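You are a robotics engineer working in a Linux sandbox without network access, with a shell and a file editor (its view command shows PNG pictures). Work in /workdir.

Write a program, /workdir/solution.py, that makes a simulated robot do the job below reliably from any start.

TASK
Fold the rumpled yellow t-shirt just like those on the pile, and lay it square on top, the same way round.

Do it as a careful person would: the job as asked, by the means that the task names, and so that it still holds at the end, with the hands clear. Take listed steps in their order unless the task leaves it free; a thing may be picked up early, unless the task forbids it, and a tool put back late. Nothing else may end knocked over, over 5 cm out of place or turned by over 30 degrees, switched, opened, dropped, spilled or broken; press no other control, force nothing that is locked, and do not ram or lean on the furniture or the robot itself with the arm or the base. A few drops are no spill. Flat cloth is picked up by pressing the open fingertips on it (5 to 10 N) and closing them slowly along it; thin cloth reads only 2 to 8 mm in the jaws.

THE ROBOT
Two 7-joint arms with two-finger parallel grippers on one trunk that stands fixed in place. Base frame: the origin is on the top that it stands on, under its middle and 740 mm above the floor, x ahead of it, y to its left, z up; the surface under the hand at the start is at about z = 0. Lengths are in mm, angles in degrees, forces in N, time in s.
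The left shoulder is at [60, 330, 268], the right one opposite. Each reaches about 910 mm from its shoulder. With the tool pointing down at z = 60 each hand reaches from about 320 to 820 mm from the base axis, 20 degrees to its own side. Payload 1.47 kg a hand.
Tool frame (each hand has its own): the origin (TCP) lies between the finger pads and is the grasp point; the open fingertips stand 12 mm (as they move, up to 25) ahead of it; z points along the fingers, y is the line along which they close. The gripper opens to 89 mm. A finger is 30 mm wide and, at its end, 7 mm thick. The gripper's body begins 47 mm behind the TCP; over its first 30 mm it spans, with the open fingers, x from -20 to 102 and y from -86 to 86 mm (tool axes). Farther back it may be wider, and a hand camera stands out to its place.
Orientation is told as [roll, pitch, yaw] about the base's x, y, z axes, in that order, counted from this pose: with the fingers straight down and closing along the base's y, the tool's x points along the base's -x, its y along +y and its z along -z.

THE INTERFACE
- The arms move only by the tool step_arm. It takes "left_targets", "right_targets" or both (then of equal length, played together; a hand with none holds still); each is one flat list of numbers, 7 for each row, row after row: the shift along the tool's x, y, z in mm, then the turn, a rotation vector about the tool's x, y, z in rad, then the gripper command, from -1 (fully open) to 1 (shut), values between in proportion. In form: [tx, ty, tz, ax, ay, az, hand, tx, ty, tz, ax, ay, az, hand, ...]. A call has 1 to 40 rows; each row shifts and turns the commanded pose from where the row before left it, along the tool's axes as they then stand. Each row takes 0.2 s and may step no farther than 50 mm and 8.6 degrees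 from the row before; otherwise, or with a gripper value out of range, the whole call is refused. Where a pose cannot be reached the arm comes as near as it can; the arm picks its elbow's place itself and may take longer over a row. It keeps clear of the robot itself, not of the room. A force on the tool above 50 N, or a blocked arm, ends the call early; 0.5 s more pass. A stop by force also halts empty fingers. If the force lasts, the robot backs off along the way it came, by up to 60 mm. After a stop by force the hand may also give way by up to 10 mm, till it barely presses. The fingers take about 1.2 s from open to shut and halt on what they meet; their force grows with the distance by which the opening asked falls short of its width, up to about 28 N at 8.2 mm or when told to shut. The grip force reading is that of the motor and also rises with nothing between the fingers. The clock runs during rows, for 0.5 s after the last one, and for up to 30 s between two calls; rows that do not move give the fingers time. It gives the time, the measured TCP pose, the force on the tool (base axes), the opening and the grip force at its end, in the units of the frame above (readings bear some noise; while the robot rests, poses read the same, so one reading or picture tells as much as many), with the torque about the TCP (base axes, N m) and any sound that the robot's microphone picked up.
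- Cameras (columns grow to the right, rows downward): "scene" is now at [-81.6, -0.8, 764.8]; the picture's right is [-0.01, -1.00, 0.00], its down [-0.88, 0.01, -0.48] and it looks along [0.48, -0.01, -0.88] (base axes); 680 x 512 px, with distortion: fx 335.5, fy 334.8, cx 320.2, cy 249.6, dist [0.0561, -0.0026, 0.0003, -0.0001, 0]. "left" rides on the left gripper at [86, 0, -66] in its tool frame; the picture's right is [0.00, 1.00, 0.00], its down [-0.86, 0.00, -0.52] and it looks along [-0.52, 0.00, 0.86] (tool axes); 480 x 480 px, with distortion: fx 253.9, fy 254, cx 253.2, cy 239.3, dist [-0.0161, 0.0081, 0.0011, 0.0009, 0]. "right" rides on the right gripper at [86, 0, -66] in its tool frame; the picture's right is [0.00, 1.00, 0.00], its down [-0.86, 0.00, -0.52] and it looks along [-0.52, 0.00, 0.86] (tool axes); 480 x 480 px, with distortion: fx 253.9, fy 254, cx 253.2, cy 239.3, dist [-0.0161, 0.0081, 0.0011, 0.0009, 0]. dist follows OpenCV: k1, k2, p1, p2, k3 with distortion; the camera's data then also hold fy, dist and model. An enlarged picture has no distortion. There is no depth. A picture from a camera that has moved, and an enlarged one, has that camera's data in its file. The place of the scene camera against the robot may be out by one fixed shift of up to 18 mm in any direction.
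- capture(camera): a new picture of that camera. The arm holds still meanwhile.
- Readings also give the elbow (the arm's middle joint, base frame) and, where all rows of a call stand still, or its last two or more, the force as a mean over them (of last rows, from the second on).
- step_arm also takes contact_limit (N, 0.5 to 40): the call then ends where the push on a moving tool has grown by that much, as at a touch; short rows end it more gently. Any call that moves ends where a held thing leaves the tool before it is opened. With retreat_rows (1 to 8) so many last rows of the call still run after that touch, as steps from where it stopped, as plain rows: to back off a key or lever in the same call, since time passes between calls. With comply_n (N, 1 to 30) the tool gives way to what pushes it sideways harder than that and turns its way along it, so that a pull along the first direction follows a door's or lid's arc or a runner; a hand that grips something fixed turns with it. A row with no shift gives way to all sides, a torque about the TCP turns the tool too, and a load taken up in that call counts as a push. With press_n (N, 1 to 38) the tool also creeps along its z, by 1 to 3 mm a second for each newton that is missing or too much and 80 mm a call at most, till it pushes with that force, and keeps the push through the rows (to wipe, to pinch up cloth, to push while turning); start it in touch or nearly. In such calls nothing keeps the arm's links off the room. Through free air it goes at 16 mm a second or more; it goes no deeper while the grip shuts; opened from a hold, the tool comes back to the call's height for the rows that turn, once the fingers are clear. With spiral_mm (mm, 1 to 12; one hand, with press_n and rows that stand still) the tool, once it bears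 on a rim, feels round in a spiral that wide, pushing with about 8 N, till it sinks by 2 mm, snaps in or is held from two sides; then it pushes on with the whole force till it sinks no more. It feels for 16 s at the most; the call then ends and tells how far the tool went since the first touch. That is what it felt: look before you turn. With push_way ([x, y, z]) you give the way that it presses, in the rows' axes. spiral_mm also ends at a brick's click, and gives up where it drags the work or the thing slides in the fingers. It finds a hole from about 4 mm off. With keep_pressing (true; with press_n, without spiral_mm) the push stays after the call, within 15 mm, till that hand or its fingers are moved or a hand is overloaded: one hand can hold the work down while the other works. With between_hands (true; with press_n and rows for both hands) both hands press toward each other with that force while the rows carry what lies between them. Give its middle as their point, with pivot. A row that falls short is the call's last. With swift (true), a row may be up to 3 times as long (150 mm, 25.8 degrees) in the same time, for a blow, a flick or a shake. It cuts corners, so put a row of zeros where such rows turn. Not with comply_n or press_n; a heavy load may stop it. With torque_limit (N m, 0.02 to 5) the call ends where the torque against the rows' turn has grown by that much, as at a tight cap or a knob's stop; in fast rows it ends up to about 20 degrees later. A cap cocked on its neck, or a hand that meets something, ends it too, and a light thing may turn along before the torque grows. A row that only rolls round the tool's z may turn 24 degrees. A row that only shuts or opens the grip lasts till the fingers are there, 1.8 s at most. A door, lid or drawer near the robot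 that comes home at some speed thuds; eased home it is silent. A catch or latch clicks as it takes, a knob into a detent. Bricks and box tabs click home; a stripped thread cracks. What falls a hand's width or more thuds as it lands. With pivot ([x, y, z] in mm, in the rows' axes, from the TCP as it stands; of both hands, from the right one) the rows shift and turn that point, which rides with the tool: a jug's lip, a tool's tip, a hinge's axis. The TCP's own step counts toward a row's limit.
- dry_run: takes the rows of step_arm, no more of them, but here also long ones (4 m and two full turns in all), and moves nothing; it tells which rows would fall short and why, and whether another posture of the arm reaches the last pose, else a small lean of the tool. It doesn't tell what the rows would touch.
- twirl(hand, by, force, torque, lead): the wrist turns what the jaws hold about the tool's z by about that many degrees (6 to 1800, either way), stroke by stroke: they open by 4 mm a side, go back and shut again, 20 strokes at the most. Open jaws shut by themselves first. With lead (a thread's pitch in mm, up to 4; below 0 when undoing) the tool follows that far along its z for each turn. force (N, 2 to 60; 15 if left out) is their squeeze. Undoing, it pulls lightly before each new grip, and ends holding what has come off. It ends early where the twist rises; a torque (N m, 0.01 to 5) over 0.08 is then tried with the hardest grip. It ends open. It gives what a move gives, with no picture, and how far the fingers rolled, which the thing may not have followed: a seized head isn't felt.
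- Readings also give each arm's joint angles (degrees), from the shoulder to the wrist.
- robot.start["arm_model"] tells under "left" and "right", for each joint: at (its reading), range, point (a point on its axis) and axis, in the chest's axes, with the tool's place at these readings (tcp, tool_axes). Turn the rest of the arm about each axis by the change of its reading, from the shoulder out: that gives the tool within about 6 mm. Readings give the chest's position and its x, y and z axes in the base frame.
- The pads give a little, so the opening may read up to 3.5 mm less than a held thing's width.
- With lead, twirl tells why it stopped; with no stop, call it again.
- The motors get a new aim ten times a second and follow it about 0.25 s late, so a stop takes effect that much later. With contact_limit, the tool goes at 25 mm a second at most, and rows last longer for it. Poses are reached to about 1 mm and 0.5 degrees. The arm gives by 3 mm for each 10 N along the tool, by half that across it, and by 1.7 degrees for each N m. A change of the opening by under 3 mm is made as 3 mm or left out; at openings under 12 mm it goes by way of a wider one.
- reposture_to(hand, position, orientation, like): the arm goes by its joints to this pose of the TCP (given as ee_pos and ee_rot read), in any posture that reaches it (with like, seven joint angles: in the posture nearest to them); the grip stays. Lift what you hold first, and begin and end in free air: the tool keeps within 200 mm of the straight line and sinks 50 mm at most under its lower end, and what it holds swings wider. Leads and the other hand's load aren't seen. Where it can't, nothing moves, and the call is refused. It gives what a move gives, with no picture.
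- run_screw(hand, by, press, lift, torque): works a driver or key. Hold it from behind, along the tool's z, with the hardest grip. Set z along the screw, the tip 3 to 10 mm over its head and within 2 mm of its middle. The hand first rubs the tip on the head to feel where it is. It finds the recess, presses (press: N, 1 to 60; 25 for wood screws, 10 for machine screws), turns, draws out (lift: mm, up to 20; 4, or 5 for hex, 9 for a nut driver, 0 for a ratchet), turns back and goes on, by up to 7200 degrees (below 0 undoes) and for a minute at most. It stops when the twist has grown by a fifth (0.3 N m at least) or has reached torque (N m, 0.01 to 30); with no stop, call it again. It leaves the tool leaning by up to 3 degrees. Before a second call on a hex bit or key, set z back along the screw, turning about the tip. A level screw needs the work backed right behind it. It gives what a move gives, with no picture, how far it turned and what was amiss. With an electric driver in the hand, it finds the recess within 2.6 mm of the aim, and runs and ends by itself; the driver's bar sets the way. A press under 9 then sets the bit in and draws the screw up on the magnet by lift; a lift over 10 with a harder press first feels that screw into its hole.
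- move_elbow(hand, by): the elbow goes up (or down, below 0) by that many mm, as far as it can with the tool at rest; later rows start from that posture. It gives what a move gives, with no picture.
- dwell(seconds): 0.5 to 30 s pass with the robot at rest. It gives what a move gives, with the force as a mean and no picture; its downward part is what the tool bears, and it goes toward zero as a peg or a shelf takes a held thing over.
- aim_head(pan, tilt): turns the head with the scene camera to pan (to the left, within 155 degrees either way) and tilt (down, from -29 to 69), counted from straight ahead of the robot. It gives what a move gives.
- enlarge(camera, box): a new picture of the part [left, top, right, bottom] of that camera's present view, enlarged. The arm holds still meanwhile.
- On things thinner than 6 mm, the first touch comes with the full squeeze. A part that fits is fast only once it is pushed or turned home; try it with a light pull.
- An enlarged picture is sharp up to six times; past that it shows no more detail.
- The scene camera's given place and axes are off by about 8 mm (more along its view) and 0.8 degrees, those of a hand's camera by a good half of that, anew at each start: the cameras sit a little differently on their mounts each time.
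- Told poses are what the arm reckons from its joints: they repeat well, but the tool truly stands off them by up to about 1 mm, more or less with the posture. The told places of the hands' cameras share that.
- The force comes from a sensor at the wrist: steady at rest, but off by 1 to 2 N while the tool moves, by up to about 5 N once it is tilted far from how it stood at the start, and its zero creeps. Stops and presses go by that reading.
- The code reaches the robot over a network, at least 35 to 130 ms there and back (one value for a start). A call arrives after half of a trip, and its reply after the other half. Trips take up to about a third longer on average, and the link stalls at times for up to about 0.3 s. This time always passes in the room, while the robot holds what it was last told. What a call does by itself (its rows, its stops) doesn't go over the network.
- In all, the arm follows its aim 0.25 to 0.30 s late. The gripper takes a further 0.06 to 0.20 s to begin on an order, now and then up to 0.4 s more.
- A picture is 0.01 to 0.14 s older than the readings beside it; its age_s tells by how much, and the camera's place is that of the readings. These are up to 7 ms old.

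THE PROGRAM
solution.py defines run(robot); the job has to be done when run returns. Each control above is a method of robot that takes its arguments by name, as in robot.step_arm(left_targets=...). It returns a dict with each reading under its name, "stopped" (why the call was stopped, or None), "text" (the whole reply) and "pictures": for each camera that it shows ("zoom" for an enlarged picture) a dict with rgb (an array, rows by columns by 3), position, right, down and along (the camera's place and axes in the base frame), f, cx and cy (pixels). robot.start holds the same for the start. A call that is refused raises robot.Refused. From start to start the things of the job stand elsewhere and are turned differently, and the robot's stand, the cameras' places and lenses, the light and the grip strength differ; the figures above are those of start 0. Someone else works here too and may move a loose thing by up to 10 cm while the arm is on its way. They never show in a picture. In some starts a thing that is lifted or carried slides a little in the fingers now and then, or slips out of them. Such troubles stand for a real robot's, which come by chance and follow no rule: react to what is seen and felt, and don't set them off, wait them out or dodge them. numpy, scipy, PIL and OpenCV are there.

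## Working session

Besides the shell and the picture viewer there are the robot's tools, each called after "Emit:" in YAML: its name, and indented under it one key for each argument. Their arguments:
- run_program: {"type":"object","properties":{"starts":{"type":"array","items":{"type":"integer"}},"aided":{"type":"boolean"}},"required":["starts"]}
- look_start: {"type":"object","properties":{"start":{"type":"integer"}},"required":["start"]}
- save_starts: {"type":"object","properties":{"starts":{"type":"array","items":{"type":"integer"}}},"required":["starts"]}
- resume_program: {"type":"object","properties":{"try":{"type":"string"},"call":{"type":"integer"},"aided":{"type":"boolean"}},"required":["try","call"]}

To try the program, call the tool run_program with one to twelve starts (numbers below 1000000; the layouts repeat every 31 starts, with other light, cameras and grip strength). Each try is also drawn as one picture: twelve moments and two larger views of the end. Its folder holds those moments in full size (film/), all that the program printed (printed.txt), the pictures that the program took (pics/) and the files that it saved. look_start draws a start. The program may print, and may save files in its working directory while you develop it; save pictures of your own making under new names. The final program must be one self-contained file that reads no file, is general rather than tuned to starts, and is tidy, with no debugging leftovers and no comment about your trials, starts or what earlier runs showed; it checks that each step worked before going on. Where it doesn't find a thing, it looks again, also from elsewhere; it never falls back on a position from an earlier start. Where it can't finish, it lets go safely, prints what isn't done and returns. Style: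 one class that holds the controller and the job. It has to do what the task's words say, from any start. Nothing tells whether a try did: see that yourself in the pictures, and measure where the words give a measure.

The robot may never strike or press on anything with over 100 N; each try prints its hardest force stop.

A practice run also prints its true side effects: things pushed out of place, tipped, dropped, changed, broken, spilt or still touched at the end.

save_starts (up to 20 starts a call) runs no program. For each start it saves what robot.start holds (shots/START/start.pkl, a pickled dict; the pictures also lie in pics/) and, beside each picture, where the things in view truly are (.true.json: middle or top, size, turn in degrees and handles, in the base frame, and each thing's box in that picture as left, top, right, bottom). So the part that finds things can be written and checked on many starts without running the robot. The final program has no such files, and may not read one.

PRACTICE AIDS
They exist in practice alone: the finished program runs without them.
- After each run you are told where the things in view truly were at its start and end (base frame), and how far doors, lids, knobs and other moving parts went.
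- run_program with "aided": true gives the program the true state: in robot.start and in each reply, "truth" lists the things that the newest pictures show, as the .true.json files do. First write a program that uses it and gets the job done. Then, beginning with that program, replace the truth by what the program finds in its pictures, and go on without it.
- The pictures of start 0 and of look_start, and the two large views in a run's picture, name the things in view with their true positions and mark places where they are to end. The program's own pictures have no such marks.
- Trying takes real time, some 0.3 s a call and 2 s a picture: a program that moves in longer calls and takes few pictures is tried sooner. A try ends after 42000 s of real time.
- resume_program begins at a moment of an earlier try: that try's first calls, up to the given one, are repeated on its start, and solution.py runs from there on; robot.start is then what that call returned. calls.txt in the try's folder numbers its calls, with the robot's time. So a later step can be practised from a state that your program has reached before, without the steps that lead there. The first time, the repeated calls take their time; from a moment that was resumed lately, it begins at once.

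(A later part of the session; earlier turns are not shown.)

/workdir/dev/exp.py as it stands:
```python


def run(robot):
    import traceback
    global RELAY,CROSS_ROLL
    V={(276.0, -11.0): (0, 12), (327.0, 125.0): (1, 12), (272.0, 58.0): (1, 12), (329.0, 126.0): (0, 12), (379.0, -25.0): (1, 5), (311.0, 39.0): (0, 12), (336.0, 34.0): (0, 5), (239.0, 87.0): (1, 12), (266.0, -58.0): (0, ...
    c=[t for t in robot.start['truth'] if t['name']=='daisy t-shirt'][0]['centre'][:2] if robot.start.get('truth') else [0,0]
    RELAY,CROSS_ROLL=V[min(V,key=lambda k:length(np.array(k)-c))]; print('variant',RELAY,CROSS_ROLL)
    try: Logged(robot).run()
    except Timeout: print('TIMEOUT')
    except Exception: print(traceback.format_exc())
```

View /tmp/b.png

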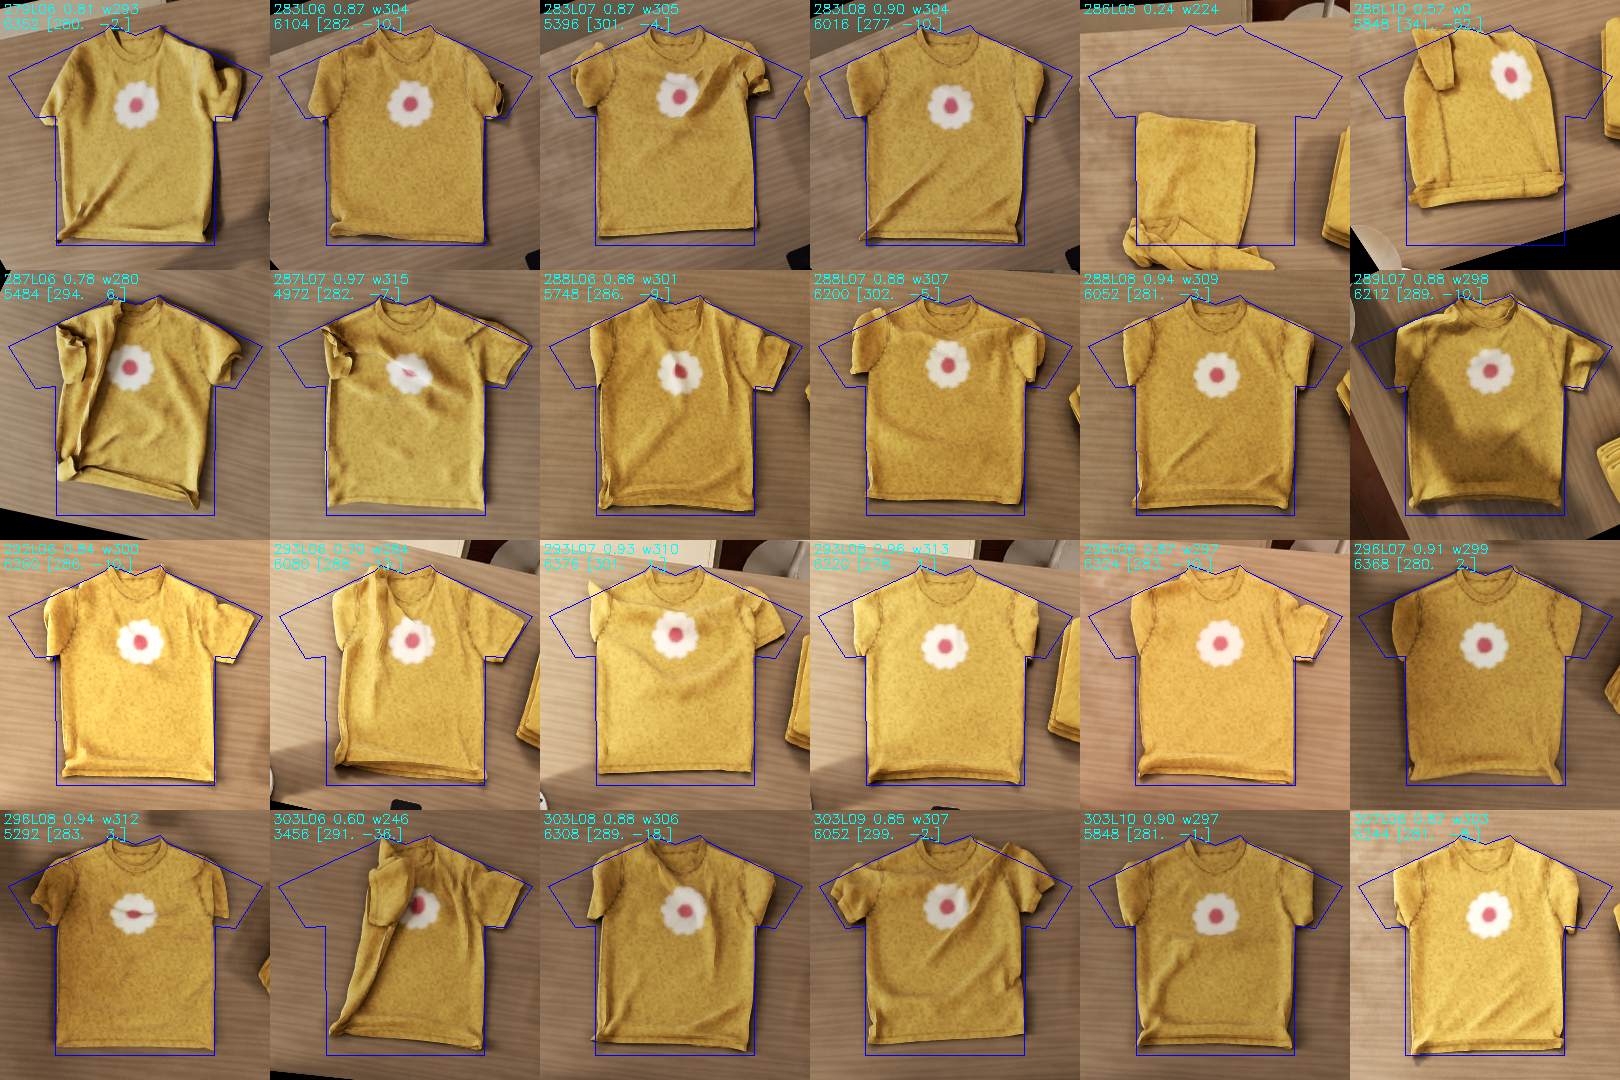

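View /tmp/a.png

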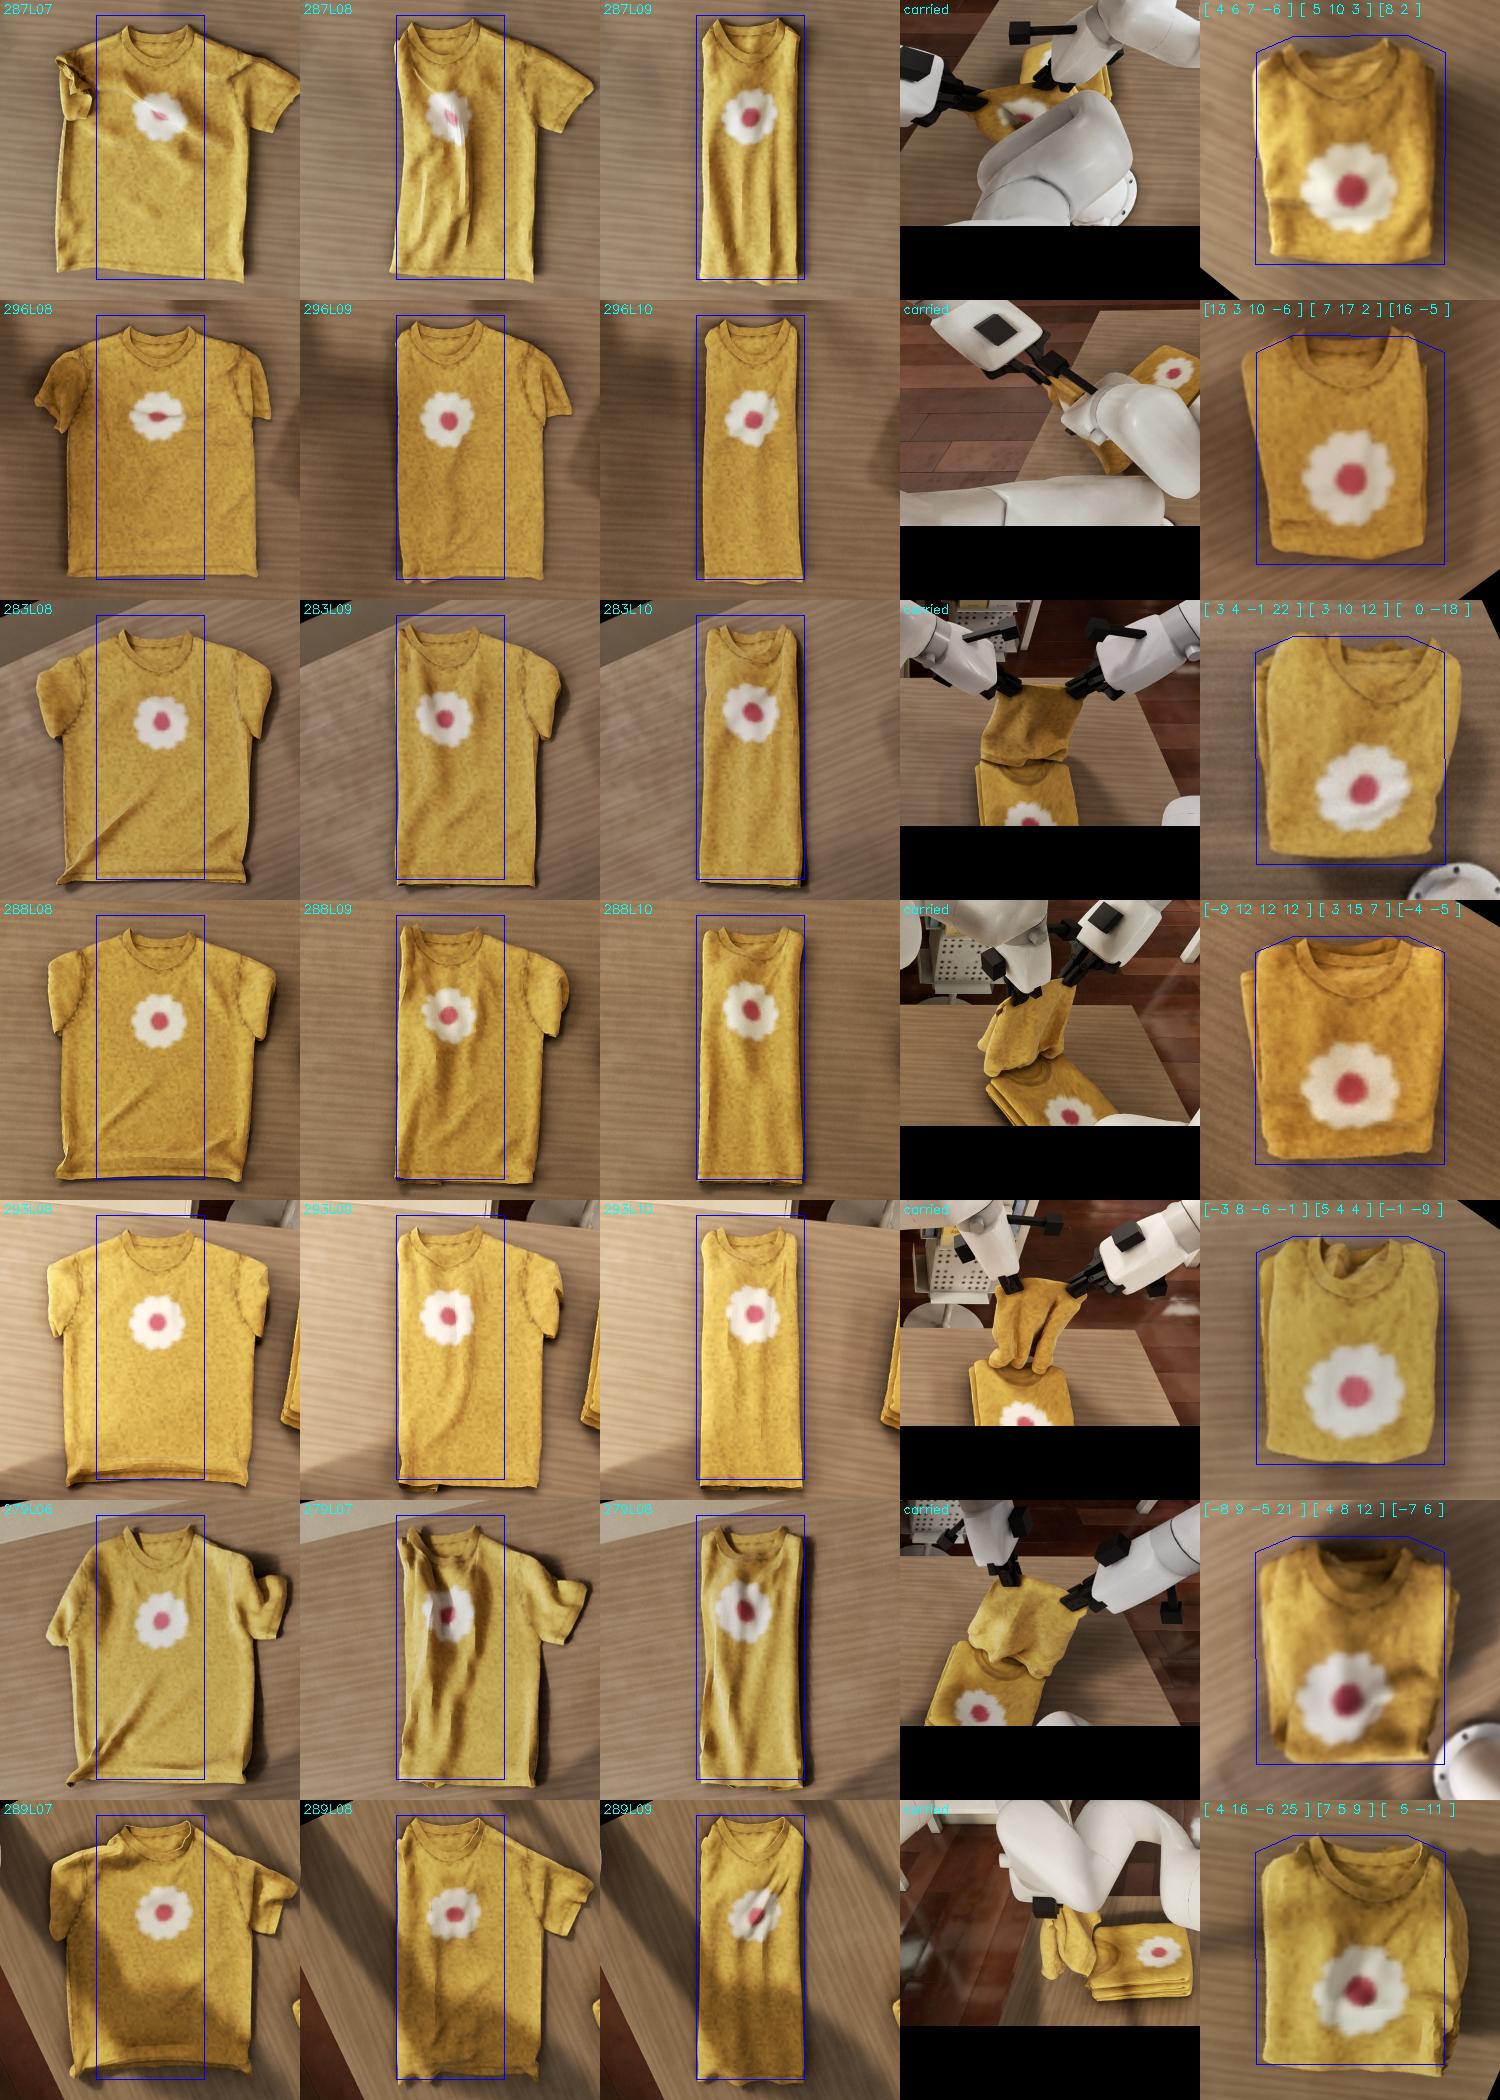

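```bash
cd /workdir/dev; wc -l core.py job.py log.py exp.py; cat core.py
```

```text
  634 core.py
  769 job.py
   44 log.py
   11 exp.py
 1458 total
"""Spread out a rumpled t-shirt, fold it like those on the pile and lay it on top."""
import itertools

import cv2
import numpy as np
from scipy import ndimage, optimize
from scipy.spatial.transform import Rotation

HANDS = ("left", "right")
OTHER = {"left": "right", "right": "left"}
SIDE = {"left": 1, "right": -1}
SHOULDER = {"left": np.array([60.0, 330.0]), "right": np.array([60.0, -330.0])}
SHOULDER_Z = 268.0
SHOULDER_MARGIN = 25.0      # the robot keeps this much more room round an upper arm than it fills
OPEN = 88.8                 # widest opening of the jaws
TIP = 24.5                  # how far nearly shut fingertips stand ahead of the TCP
TWIST = 150.0               # how far a wrist may be wound either way
CELL = 2.0                  # size of a cell in the plan views of the table
PLAN_CORNER = np.array([-100.0, -800.0])
PLAN_SHAPE = (550, 800)
HEAD_TILT = 52.0
HAND_CAMERA = np.array([86.0, 0.0, -66.0])
PINCH = 50.0                # opening at which the fingertips are set on cloth
FIRM_GRIP = 2.2             # the least opening at which the jaws hold both layers of the shirt
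SPLAY = 42.0                # how far a held corner is turned from the line between the hands, at most
DRAW = 330.0                # how far one hand drags the shirt to lay its lower end out
SWAP_RUN = 330.0            # how far the hem is dragged when it is only put down
GRIPS = 12                  # how often the shirt is held up before it is taken afresh
ATTEMPTS = 10
LAST_START = 700.0          # the time after which no new attempt is begun

# The flat shirt, as (from the hem towards the collar, to the left of its middle line).
SHIRT_SIDE = np.array([[0, 159], [258, 160], [255, 200], [338, 253], [392, 138], [427, 62], [440, 50]], float)
SHIRT = np.vstack([SHIRT_SIDE, [[421, 0]], SHIRT_SIDE[::-1] * [1, -1]])
SHIRT_DROP = 450.0          # how far it hangs under the hands when held by its hem
SHOULDER_TIP = np.array([388.0, 145.0])     # where the shoulder meets the sleeve
BY_HEM = (479.0, 14.0)      # where the hands begin and end, counted from the hem, when they lay it out
BY_SHOULDERS = (-40.0, 370.0)
RELAY = 0
SLEEVE = 320.0              # from the hem to where a sleeve is pinched
DAISY = 278.0               # from the hem to the daisy's middle
DAISY_AREA = 6200.0
SIDE_CREASE = 82.0          # from the middle line to where a side is pinched
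CREASE_ENDS = (14.0, 392.0)
CREASE_TAPER = 8.0          # how much nearer to the middle line the second side is pinched at its shoulder
CROSS_CREASE = 203.0        # from the hem to the last crease
CROSS_GRIP = 36.0           # how far inside the folded sides that crease is pinched
CROSS_ROLL = 12.0           # how far the hands then roll, so that the hanging sides stay shut

# A folded shirt: its whole size, that of its flat top, and where the daisy is on it.
PILE_SIZE = (229.0, 189.0)
FOLDED_SIZE = (216.0, 175.0)
DAISY_OFFSET = 46.0
PILE_TOP = 55.0
FOLDED_HEIGHT = 21.0
# The fingertips' way as they draw the doubled shirt over the pile: ahead of its middle, over its top, share of the lean.
LANDING = ((135, 180, 0), (60, 140, 0.1), (-35, 62, 0.55), (-92, 20, 1))
FOLDED_OUTLINE = np.array([[-0.5, -0.5], [0.43, -0.5], [0.5, -0.3], [0.5, 0.3], [0.43, 0.5], [-0.5, 0.5]])


def unit(degrees):
    a = np.radians(degrees)
    return np.stack([np.cos(a), np.sin(a)], -1)


def bearing(v):
    v = np.asarray(v, float)
    return np.degrees(np.arctan2(v[..., 1], v[..., 0]))


def wrap(degrees):
    return (degrees + 180.0) % 360.0 - 180.0


def length(v):
    return np.linalg.norm(v, axis=-1)


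def at_height(points, z):
    points = np.asarray(points, float)
    return np.concatenate([points, np.broadcast_to(z, points.shape[:-1])[..., None]], -1)


def placed(points, origin, direction):
    """Points given as (ahead, to the left) in a frame at origin that faces direction."""
    points = np.asarray(points, float)
    return origin + points[..., :1] * unit(direction) + points[..., 1:] * unit(direction + 90)


def local(points, origin, direction):
    """The reverse of placed."""
    return placed(np.asarray(points, float) - origin, 0, -direction)


def rim_points(polygon, spacing):
    """Evenly spaced points along a clockwise polygon, and the outward direction at each."""
    sides = np.roll(polygon, -1, 0) - polygon
    ends = np.cumsum(length(sides))
    way = np.arange(spacing / 2, ends[-1], spacing)
    side = np.searchsorted(ends, way)
    return polygon[side] + sides[side] * (1 - (ends[side] - way) / length(sides)[side])[:, None], bearing(sides)[side] + 90


def cover(polygon):
    """Points that leave no large part of a polygon out."""
    polygon = np.asarray(polygon, float)
    rim = np.vstack([polygon, rim_points(polygon, 80)[0]])
    return np.vstack([rim, 0.4 * rim[::3] + 0.6 * rim.mean(0)])


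class GiveUp(Exception):
    """The job cannot go on."""


class Lost(Exception):
    """A step did not work; the shirt has to be taken up afresh."""


class ShirtFolder:
    def __init__(self, robot):
        self.robot = robot
        self.reading = robot.start
        self.pose = {}
        self.command = {}
        self.camera_error = np.zeros(6)
        self.scene = robot.start["pictures"]["scene"]
        cells = np.stack(np.indices(PLAN_SHAPE), -1)
        self.grid = PLAN_CORNER + CELL * cells
        self.table = None
        self.pile = None
        self.outward = {}
        self.splay = 0.0
        self.room = self.clear = None
        self.ease, self.aloft = {}, {}
        self.from_pile = None
        self.stage = None
        self.wood = None
        self.way = 1
        self.over_pile = False

    def note(self, *words):
        pass

    # ------------------------------------------------------------------ arms
    # A pose is [x, y, z, heading, lean x, lean y, opening]. The heading is the
    # side that the hand's camera is on, the jaws close across it, and the lean
    # is how far the fingers point away from straight down.

    @staticmethod
    def reach_lean(hand, poses):
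        """The lean along the arm that has to be added so that the wrist is neither too far nor too near."""
        offset = poses[..., :2] - SHOULDER[hand]
        radius = length(offset)
        along = offset / radius[..., None]
        angles = np.arange(-60.0, 80.0, 0.25)
        sine, cosine = np.sin(np.radians(angles)), np.cos(np.radians(angles))
        out = radius[..., None] - 247 * sine - 76 * cosine
        wrist = np.hypot(out, poses[..., 2:3] - SHOULDER_Z + 247 * cosine - 76 * sine)
        least = angles[np.argmin(np.maximum(wrist, 628), -1)]
        most = np.clip(np.minimum(0.45 * (radius - 195), 0.28 * (radius - 195)), -35, 90)
        asked = (poses[..., 4:6] * along).sum(-1)
        return along * (np.clip(asked, least, most) - asked)[..., None]

    def attitude(self, hand, poses):
        lean = np.radians(poses[:, 4:6] + self.reach_lean(hand, poses))
        tilt = Rotation.from_rotvec(np.c_[lean[:, 1], -lean[:, 0], np.zeros(len(lean))])
        return tilt * Rotation.from_euler("z", poses[:, 3], degrees=True) * Rotation.from_euler("x", np.pi)

    def measured(self, hand):
        turn = Rotation.from_euler("xyz", self.reading[hand + "_ee_rot"], degrees=True)
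        return np.array(self.reading[hand + "_ee_pos"], float), turn * Rotation.from_euler("y", np.pi)

    def adopt(self, hand):
        """Take the measured pose for the commanded one."""
        position, turn = self.measured(hand)
        fingers = turn.apply([0, 0, 1])
        lean = unit(bearing(fingers)) * np.degrees(np.arccos(np.clip(-fingers[2], -1, 1)))
        upright = Rotation.from_rotvec(np.radians([-lean[1], lean[0], 0])) * turn
        arm = bearing(position[:2] - SHOULDER[hand])
        guess = self.pose[hand][3] if hand in self.pose else arm + SIDE[hand] * self.reading[hand + "_joint angles"][6]
        heading = guess + wrap(bearing(upright.apply([1, 0, 0])) - guess)
        last = self.pose.get(hand, np.r_[position, heading, lean, OPEN])
        added = self.reach_lean(hand, np.r_[position, last[3:]])
        self.pose[hand] = np.r_[position, heading, lean - added, last[6]]
        self.command[hand] = position, turn

    def goal(self, hand, xy=None, z=None, heading=None, lean=None, opening=None, start=None):
        """The hand's present pose (or start) with some parts changed."""
        pose = np.array(self.pose[hand] if start is None else start)
        for part, value in ((np.s_[:2], xy), (2, z), (3, heading), (np.s_[4:6], lean), (6, opening)):
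            if value is not None:
                pose[part] = value
        return pose

    def sample(self, paths, steps):
        """Cut paths of equally many poses into rows that step no farther than allowed."""
        rows = {hand: [] for hand in paths}
        for leg, step in enumerate(np.broadcast_to(steps, len(next(iter(paths.values()))))):
            turn = np.radians(min(8.2 * max(step, 46) / 46, 24))
            share = np.linspace(0, 1, 41)[:, None]
            ends = {hand: (path[leg - 1] if leg else self.pose[hand], path[leg]) for hand, path in paths.items()}
            cost = np.full(40, 1e-6)
            for hand, (a, b) in ends.items():
                poses = a + share * (b - a)
                turns = self.attitude(hand, poses)
                cost = np.maximum(cost, length(np.diff(poses[:, :3], axis=0)) / step)
                cost = np.maximum(cost, (turns[:-1].inv() * turns[1:]).magnitude() / turn)
            total = np.r_[0, np.cumsum(cost)]
            count = int(np.ceil(total[-1] - 1e-3)) or 1
            share = np.interp(np.arange(1, count + 1) / count * total[-1], total, share[:, 0])[:, None]
            for hand, (a, b) in ends.items():
                rows[hand].extend(a + share * (b - a))
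        return {hand: np.array(poses) for hand, poses in rows.items()}

    def targets(self, hand, poses):
        position, turn = self.command[hand]
        turns = Rotation.concatenate([turn, self.attitude(hand, poses)])
        back = turns[:-1].inv()
        shifts = back.apply(np.diff(np.vstack([position, poses[:, :3]]), axis=0))
        grip = np.clip(1 - 2 * poses[:, 6] / OPEN, -1, 1)
        return np.c_[shifts, (back * turns[1:]).as_rotvec(), grip].ravel().tolist()

    def move(self, paths, steps=46, **options):
        """Move the hands through their poses, together. Returns why the move stopped, or None.

        The steps are the length of a row, for all legs of the paths or for each.
        """
        rows = self.sample({hand: np.atleast_2d(path) for hand, path in paths.items()}, steps)
        if np.max(steps) > 46:
            options["swift"] = True
        for first in range(0, len(next(iter(rows.values()))), 40):
            part = {hand: poses[first:first + 40] for hand, poses in rows.items()}
            self.reading = self.robot.step_arm(
                **{hand + "_targets": self.targets(hand, poses) for hand, poses in part.items()}, **options)
            stopped = self.reading["stopped"]
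            for hand, poses in part.items():
                self.pose[hand] = poses[-1].copy()
                self.command[hand] = poses[-1, :3].copy(), self.attitude(hand, poses[-1:])[0]
                position, turn = self.measured(hand)
                miss = length(position - poses[-1, :3])
                twist = np.degrees((turn.inv() * self.command[hand][1]).magnitude())
                pushed = length(self.force(hand)) > 4
                if stopped or "press_n" in options or miss > (12 if pushed else 2) or twist > 3:
                    self.adopt(hand)
            self.note("move", part, options)
            if stopped:
                return stopped
        return None

    def travel(self, paths, steps=46, tolerance=15):
        """A move that has to arrive."""
        ends = {hand: np.atleast_2d(path)[-1] for hand, path in paths.items()}
        stopped = self.move(paths, steps)
        if stopped or any(length(self.measured(hand)[0] - end[:3]) > tolerance for hand, end in ends.items()):
            raise Lost(stopped or "a hand did not get to its place")

    def force(self, hand):
        return np.array(self.reading[hand + "_wrist_force"], float)

    def holds(self, hand):
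        return self.pose[hand][6] < 1 and self.reading[hand + "_gripper_width"] > 0.7

    def parked(self, hand):
        return np.array([370, 340 * SIDE[hand], 330, 0, 0, 0, 50.0])

    def set_posture(self, hand):
        """Bring the arm to its parking place with the elbow up and the wrist unwound."""
        try:
            self.reading = self.robot.reposture_to(hand=hand, position=self.parked(hand)[:3].tolist(),
                                                   orientation=[0, 0, 180], like=[0, -31, 0, 129, 0, 82, 0])
        except self.robot.Refused as refusal:
            self.note("refused", refusal)
            self.adopt(hand)
            self.move({hand: self.parked(hand)})
        else:
            self.pose[hand] = self.goal(hand, opening=self.reading[hand + "_gripper_width"], start=self.parked(hand))
            self.adopt(hand)

    @staticmethod
    def twist(hand, pose):
        """How far the wrist is wound from its middle."""
        return pose[3] - bearing(pose[:2] - SHOULDER[hand])

    # --------------------------------------------------------------- cameras

    def project(self, picture, points, error=None):
        """Where points of the base frame show in a picture; its camera's error is the scene camera's unless given."""
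        error = self.camera_error if error is None else error
        axes = np.array([picture["right"], picture["down"], picture["along"]], float)
        axes = axes @ Rotation.from_rotvec(error[3:]).as_matrix().T
        seen = (np.asarray(points, float) - picture["position"] - error[:3]) @ axes.T
        depth = np.maximum(seen[..., 2], 1.0)
        x, y = np.clip(seen[..., 0] / depth, -1.8, 1.8), np.clip(seen[..., 1] / depth, -1.8, 1.8)
        if picture.get("dist") is not None:
            k1, k2, p1, p2, k3 = picture["dist"]
            r = x * x + y * y
            gain = 1 + r * (k1 + r * (k2 + r * k3))
            x, y = (x * gain + 2 * p1 * x * y + p2 * (r + 2 * x * x),
                    y * gain + 2 * p2 * x * y + p1 * (r + 2 * y * y))
        return np.stack([picture["f"] * x + picture["cx"], picture.get("fy", picture["f"]) * y + picture["cy"]], -1)

    def resample(self, picture, points, error=None):
        pixels = self.project(picture, points, error).astype(np.float32)
        return cv2.remap(picture["rgb"], pixels[..., 0], pixels[..., 1], cv2.INTER_LINEAR)

    def capture(self):
        self.scene = self.robot.capture(camera="scene")["pictures"]["scene"]
        return self.scene

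    def aim(self, pan):
        self.reading = self.robot.aim_head(pan=pan, tilt=HEAD_TILT)
        return self.capture()

    def zoom(self, points):
        """An enlarged picture that takes in these points."""
< truncated lines 322-389 >
...], self.project(picture, points[row + 24, column + 26])

    def calibrate(self):
        """Show the fingertips to the scene camera and correct its place and aim by them."""
        sights = []
        for x, y, z in ((420, 230, 150), (325, 125, 140), (430, 90, 130)):
            poses = {}
            for hand in HANDS:
                position = np.array([x, y * SIDE[hand], z], float)
                ray = position - self.scene["position"]
                ray /= length(ray)
                inward = np.r_[unit(-70 * SIDE[hand]), 0.0]
                fingers = inward - ray * (inward @ ray)
                fingers /= length(fingers)
                lean = unit(bearing(fingers)) * np.degrees(np.arccos(-fingers[2]))
                upright = Rotation.from_rotvec(np.radians([-lean[1], lean[0], 0]))
                heading = wrap(2 * bearing(upright.apply(np.cross(ray, fingers)))) / 2
                poses[hand] = np.r_[position, heading, lean, 0]
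            self.move(poses, 110)
            picture = self.zoom([poses[hand][:3] + [d, d, 0] for hand in HANDS for d in (-90, 90)])
            sights += [(picture, *sight) for hand in HANDS if (sight := self.find_fingertips(hand, picture))]
        if len(sights) < 2:
            raise GiveUp("the scene camera does not show the fingertips")
        spread = np.r_[10, 10, 12, np.radians([0.6, 0.6, 0.6])]

        def misfit(scaled):
            errors = [(self.project(picture, tip, scaled * spread) - pixel) * 800 / picture["f"]
                      for picture, tip, pixel in sights]
            return np.r_[np.ravel(errors), scaled]

        fit = optimize.least_squares(misfit, np.zeros(6), loss="soft_l1", f_scale=2)
        self.camera_error = fit.x * spread
        self.note("calibration", np.round(fit.fun, 1), np.round(self.camera_error, 3))

    # ---------------------------------------------------------------- seeing

    @staticmethod
    def hues(rgb):
        """How much redder than green and how much greener than blue each pixel is, and its brightness."""
        light = np.log(cv2.GaussianBlur(rgb.astype(np.float32), (0, 0), 0.7) + 4)
        return light[..., 0] - light[..., 1], light[..., 1] - light[..., 2], light.max(-1)

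    def wood_colour(self, rgb, where):
        """The hues of the table top in a part of a plan view."""
        red, green, light = self.hues(rgb)
        bare = where & (green - 0.5 * red < 0.4) & (red > 0.05) & (light > 3.8)
        return np.array([np.median(layer[bare if bare.any() else where]) for layer in (red, green, light)])

    def colours(self, rgb, wood=None):
        """Masks of the yellow cloth and of the daisy's white petals and red middle."""
        red, green, light = self.hues(rgb)
        wood_red, wood_green, wood_light = self.wood if wood is None else wood
        glare = np.maximum(light - 5.42, 0)
        red, green, light = red - wood_red, green - wood_green, light - wood_light
        yellow = (green - 0.5 * red > np.maximum(0.2 - 0.27 * light, 0.08) - glare) & (light > -1.7)
        white = (red + green < -0.3 * (wood_red + wood_green)) & (light > -0.6)
        heart = (red - green > 0.35) & (red > 0.12) & (light > -0.7)
        return yellow, white, heart

    def find_table(self, picture):
        """Learn the table top's colour and find the straight edges where it ends against the darker floor."""
        plan = self.plan_view(picture, 0)
        self.wood = self.wood_colour(plan, length(self.grid - [300, 0]) < 260)
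        red, green, light = (cv2.GaussianBlur(layer - mean, (0, 0), 1.5)
                             for layer, mean in zip(self.hues(plan), self.wood))
        wood = (np.abs(red - 0.5 * green) < 0.09) & (np.abs(green) < 0.2) & (light > -0.9)
        wood = cv2.morphologyEx(wood.astype(np.uint8), cv2.MORPH_OPEN, np.ones((7, 7), np.uint8))
        floor = (red - 0.5 * green > 0.12) | (light < -1.0)
        rim = (cv2.dilate(wood, np.ones((3, 3), np.uint8)) > wood) & (ndimage.distance_transform_edt(~floor) < 5)
        smooth = cv2.GaussianBlur(wood.astype(np.float32), (0, 0), 3)
        outward = bearing(-np.stack(np.gradient(smooth), -1)[rim])
        points = self.grid[rim] - [250, 0]

        def edge(direction):
            offsets = points[np.abs(wrap(outward - direction)) < 15] @ unit(direction)
            counts = np.convolve(np.bincount((offsets[offsets > 150] / 3).astype(int), minlength=3), [1, 1, 1], "same")
            return counts.max(), 3 * np.argmax(counts) + 1.5

        turn = max(np.arange(0, 90, 0.5), key=lambda a: sum(edge(a + 90 * k)[0] for k in range(4)))
        self.table = np.full(PLAN_SHAPE, 500.0)
        for direction in turn + 90 * np.arange(4):
            support, offset = edge(direction)
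            self.note("edge", direction, support, offset)
            if support * CELL > 120:
                self.table = np.minimum(self.table, offset - (self.grid - [250, 0]) @ unit(direction))
        if self.table.min() == 500:
            raise GiveUp("the table's edges are not in sight")

    def pile_outline(self, pile):
        """The outline of the pile as the scene camera sees it against the level of its top."""
        x, y, direction, height = pile
        corners = placed(FOLDED_OUTLINE * FOLDED_SIZE, np.array([x, y]), direction)
        return self.hull(np.vstack([corners, self.shadow(at_height(corners, 8.0), height)]))

    def find_daisies(self, white, heart):
        labels, _ = ndimage.label(heart & (self.table > 0))
        found = []
        for label in np.flatnonzero(np.bincount(labels.ravel())[1:] * CELL ** 2 > 300) + 1:
            daisy = self.grid[labels == label].mean(0)
            if self.lookup(white, daisy + 30 * unit(np.arange(0, 360, 10))).mean() > 0.7:
                found.append(daisy)
        return found

    def find_pile(self, picture, height):
        """The pile as [x, y, direction of the collar, height], or None. Once known, it is sought near its place."""
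        yellow, white, heart = self.colours(self.plan_view(picture, height))
        best, best_quality = None, 0.45
        for daisy in self.find_daisies(white, heart):
            if self.pile is not None and length(daisy - placed([-DAISY_OFFSET, 0], self.pile[:2], self.pile[2])) > 140:
                continue
            cloth = cv2.GaussianBlur((yellow | (length(self.grid - daisy) < 56)).astype(np.float32), (0, 0), 1.2)

            def contrast(place, margin):
                outline = self.pile_outline(np.r_[place, height])
                rim, outward = rim_points(outline[::-1], 8)
                across = margin * unit(outward)
                step = self.lookup(cloth, rim - across) - self.lookup(cloth, rim + across)
                return step.mean() - 0.01 * length(placed([-DAISY_OFFSET, 0], place[:2], place[2]) - daisy)

            place = max((np.r_[daisy + DAISY_OFFSET * unit(a), a] for a in range(0, 360, 5)),
                        key=lambda guess: contrast(guess, 9))
            for margin in (7, 4):
                place = optimize.minimize(lambda guess: -contrast(guess, margin), place, method="Nelder-Mead", options={
                    "initial_simplex": place + np.vstack([np.zeros(3), np.diag([4, 4, 3])]),
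                    "xatol": 0.4, "fatol": 0.002}).x
            quality = contrast(place, 10)
            self.note("pile", np.round(place, 1), round(quality, 2), "daisy", daisy.round())
            if quality > best_quality:
                best, best_quality = np.r_[place, height], quality
        return best

    def arm_balls(self, hand, pose):
        """Balls [x, y, z, radius] that roughly fill the arm and hand at a pose, the elbow being up."""
        frame = self.attitude(hand, pose[None])[0].as_matrix()
        jaw = pose[6] / 2
        parts = np.array([[0, jaw, 5, 18], [0, -jaw, 5, 18], [0, jaw / 2 + 28, -45, 28], [0, -jaw / 2 - 28, -45, 28],
                          [0, 0, -80, 42], [0, 0, -130, 44], [0, 0, -185, 46], [0, 0, -247, 52],
                          [88, 0, -70, 24], [60, 0, -110, 16], [-50, 0, -120, 26]], float)
        parts[:, :3] = pose[:3] + parts[:, :3] @ frame.T
        shoulder = np.r_[SHOULDER[hand], SHOULDER_Z]
        along = np.r_[unit(bearing(parts[7, :2] - SHOULDER[hand])), 0]
        wrist = parts[7, :3] - 76 * np.cross(np.cross(frame[:, 2], along), frame[:, 2])
        span = np.clip(length(wrist - shoulder), 60, 648)
        rise = np.arctan2(wrist[2] - SHOULDER_Z, (wrist - shoulder) @ along)
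        rise += np.arccos((298 ** 2 + span ** 2 - 351 ** 2) / (2 * 298 * span))
        elbow = shoulder + 298 * (np.cos(rise) * along + [0, 0, np.sin(rise)])
        links = [np.c_[np.linspace(a, b, 5), np.full(5, radius)] for a, b, radius in
                 ((wrist, elbow, 56), (elbow, shoulder, 66), (shoulder, shoulder * [1, 1, 0], 72))]
        return np.vstack([parts, *links])

    def clearance(self, left, right):
        """For each stage of the arms' balls, the least gap between them, or to the post, pile or table."""
        gaps = length(left[:, :, None, :3] - right[:, None, :, :3]) - left[:, :, None, 3] - right[:, None, :, 3]
        gaps[:, 16:] -= SHOULDER_MARGIN
        gaps[:, :, 16:] -= SHOULDER_MARGIN
        bodies = np.concatenate(np.broadcast_arrays(left[:, 2:12], right[:, 2:12]), 1)
        from_post = length(bodies[..., :2] - [20, 0]) - 55
        from_pile = np.maximum(self.lookup(self.from_pile, bodies[..., :2]), bodies[..., 2] - self.pile[3])
        from_things = np.minimum.reduce([from_post, from_pile, bodies[..., 2] + 12])
        return np.minimum(gaps.min((1, 2)), (from_things - bodies[..., 3]).min(1))

    def hidden(self, z=4.0):
        """The part of the level at height z that the arms hide from the scene camera."""
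        mask = np.zeros(PLAN_SHAPE, np.uint8)
        eye = self.scene["position"][2]
        for hand in HANDS:
            balls = self.arm_balls(hand, self.pose[hand])
            for ball in balls[balls[:, 2] < eye - 150]:
                centre = self.shadow(ball[:3], z)
                slant = length(ball[:3] - self.scene["position"]) / (eye - ball[2])
                radius = (ball[3] + 6) * (eye - z) / (eye - ball[2]) / CELL
                axes = int(radius * slant), int(radius)
                angle = 90 - bearing(centre - self.scene["position"][:2])
                cv2.ellipse(mask, tuple(int(c) for c in (centre - PLAN_CORNER)[::-1] / CELL), axes, angle, 0, 360, 1, -1)
        return mask > 0

    def pile_shadow(self, z, margin):
        outline = self.shadow(at_height(self.pile_outline(self.pile), self.pile[3]), z)
        return self.inside_by(self.fill(outline)) > -margin

    def see_shirt(self, picture):
        """Masks of the shirt on the table and of what shows of its daisy."""
        yellow, white, heart = self.colours(self.plan_view(picture))
        allowed = (self.table > -40) & ~self.pile_shadow(4.0, 10)
        yellow = self.despeckled(yellow & allowed)
        daisy = self.hugged((white | heart) & allowed & ~self.hidden(), yellow)
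        cloth = cv2.morphologyEx((yellow | daisy).astype(np.uint8), cv2.MORPH_CLOSE, np.ones((5, 5), np.uint8)) > 0
        cloth = ndimage.binary_fill_holes(self.largest(cloth))
        return cloth, daisy & cloth

    def outline(self, mask):
        contours, _ = cv2.findContours(mask.astype(np.uint8), cv2.RETR_EXTERNAL, cv2.CHAIN_APPROX_NONE)
        return PLAN_CORNER + CELL * max(contours, key=len)[:, 0, ::-1]

    def tips(self, mask, radius=44):
        """Corners that stick out of a mask, as (point, outward direction, angle), sharpest first."""
        reach = int(radius / CELL)
        offsets = np.indices((2 * reach + 1,) * 2) - reach
        disc = (np.hypot(*offsets) <= reach).astype(np.float32)
        layers = [cv2.filter2D(mask.astype(np.float32), -1, disc * k / disc.sum()) for k in (1, *offsets)]
        rim = self.outline(mask)
        share, *pull = (self.lookup(layer, rim) for layer in layers)
        found = []
        for i in np.argsort(share):
            if share[i] < 0.42 and all(length(rim[i] - tip[0]) > 50 for tip in found):
                found.append((rim[i], bearing([-pull[0][i], -pull[1][i]]), 360 * share[i]))
        return found

    def match_shirt(self, cloth, frame):
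        """Fit the flat shirt's sides, shoulders and collar to the cloth's edge, starting from a frame.

        Returns [x, y, direction] of the hem's middle and the share of those edges that is matched.
        """
        depth, seen = self.inside_by(cloth), ~self.hidden() & ~self.pile_shadow(4.0, 14)
        rim, outward = rim_points(SHIRT, 10)
        steady = (rim[:, 0] > 380) | ((rim[:, 0] > 60) & (rim[:, 0] < 230))
        rim, outward = rim[steady], outward[steady]

        def score(frames):
            origin, direction = frames[..., None, :2], frames[..., None, 2]
            points, across = placed(rim, origin, direction), 6 * unit(outward + direction)
            inner, outer = self.lookup(depth, points - across), self.lookup(depth, points + across)
            along = np.clip(1.1 - np.abs(inner + outer) / 44, 0, 1) * (inner - outer > 7)
            return (along * self.lookup(seen, points)).mean(-1)

        frames = np.array([np.r_[placed([x, y], frame[:2], frame[2]), frame[2] + a]
                           for x in range(-75, 31, 15) for y in range(-30, 31, 15) for a in range(-9, 10, 3)])
        frames = frames[np.argsort(-score(frames))[:10]]
        nudges = np.indices((3, 3, 3)).reshape(3, -1).T - 1
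        for size in (8, 4, 4, 2, 1):
            middles = placed([300, 0], frames[:, :2], frames[:, 2])[:, None] + size * nudges[:, :2]
            directions = frames[:, 2:] + 0.25 * size * nudges[:, 2]
            trials = np.dstack([placed([-300, 0], middles, directions), directions])
            scores = score(trials)
            frames = trials[np.arange(len(frames)), scores.argmax(1)]
        return frames[scores.max(1).argmax()], scores.max()

    def see_hanging(self):
        """How far the shirt hangs under the hands, and whether its daisy faces the robot."""
        a, b = (self.pose[hand][:3] for hand in HANDS)
        along, heights = np.meshgrid(np.arange(-120, length(b - a) + 120, CELL), np.arange(a[2] + 70, -150, -CELL))
        points = at_height(a[:2] + along[..., None] * unit(bearing(b - a)), heights)
        picture = self.zoom(points[::10, ::10])
        yellow, _, _ = self.colours(self.resample(picture, points))
        yellow &= self.lookup(self.pile_shadow(0.0, 12), self.shadow(points, 0.0)) < 0.5
        cloth = self.largest(self.despeckled(yellow & (heights < a[2])))
        if cloth.sum() * CELL ** 2 < 8000:
            raise Lost("the shirt does not hang from the hands")
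        middle = (np.abs(along - length(b - a) / 2) < 110) & (heights < a[2] - 140)
        radius = self.inside_by(self.hugged(~yellow & middle, cloth)).max()
        self.note("hanging", round(length(b - a)), a[2] - heights[cloth].min(), radius)
        return a[2] - heights[cloth].min(), radius > 29
```

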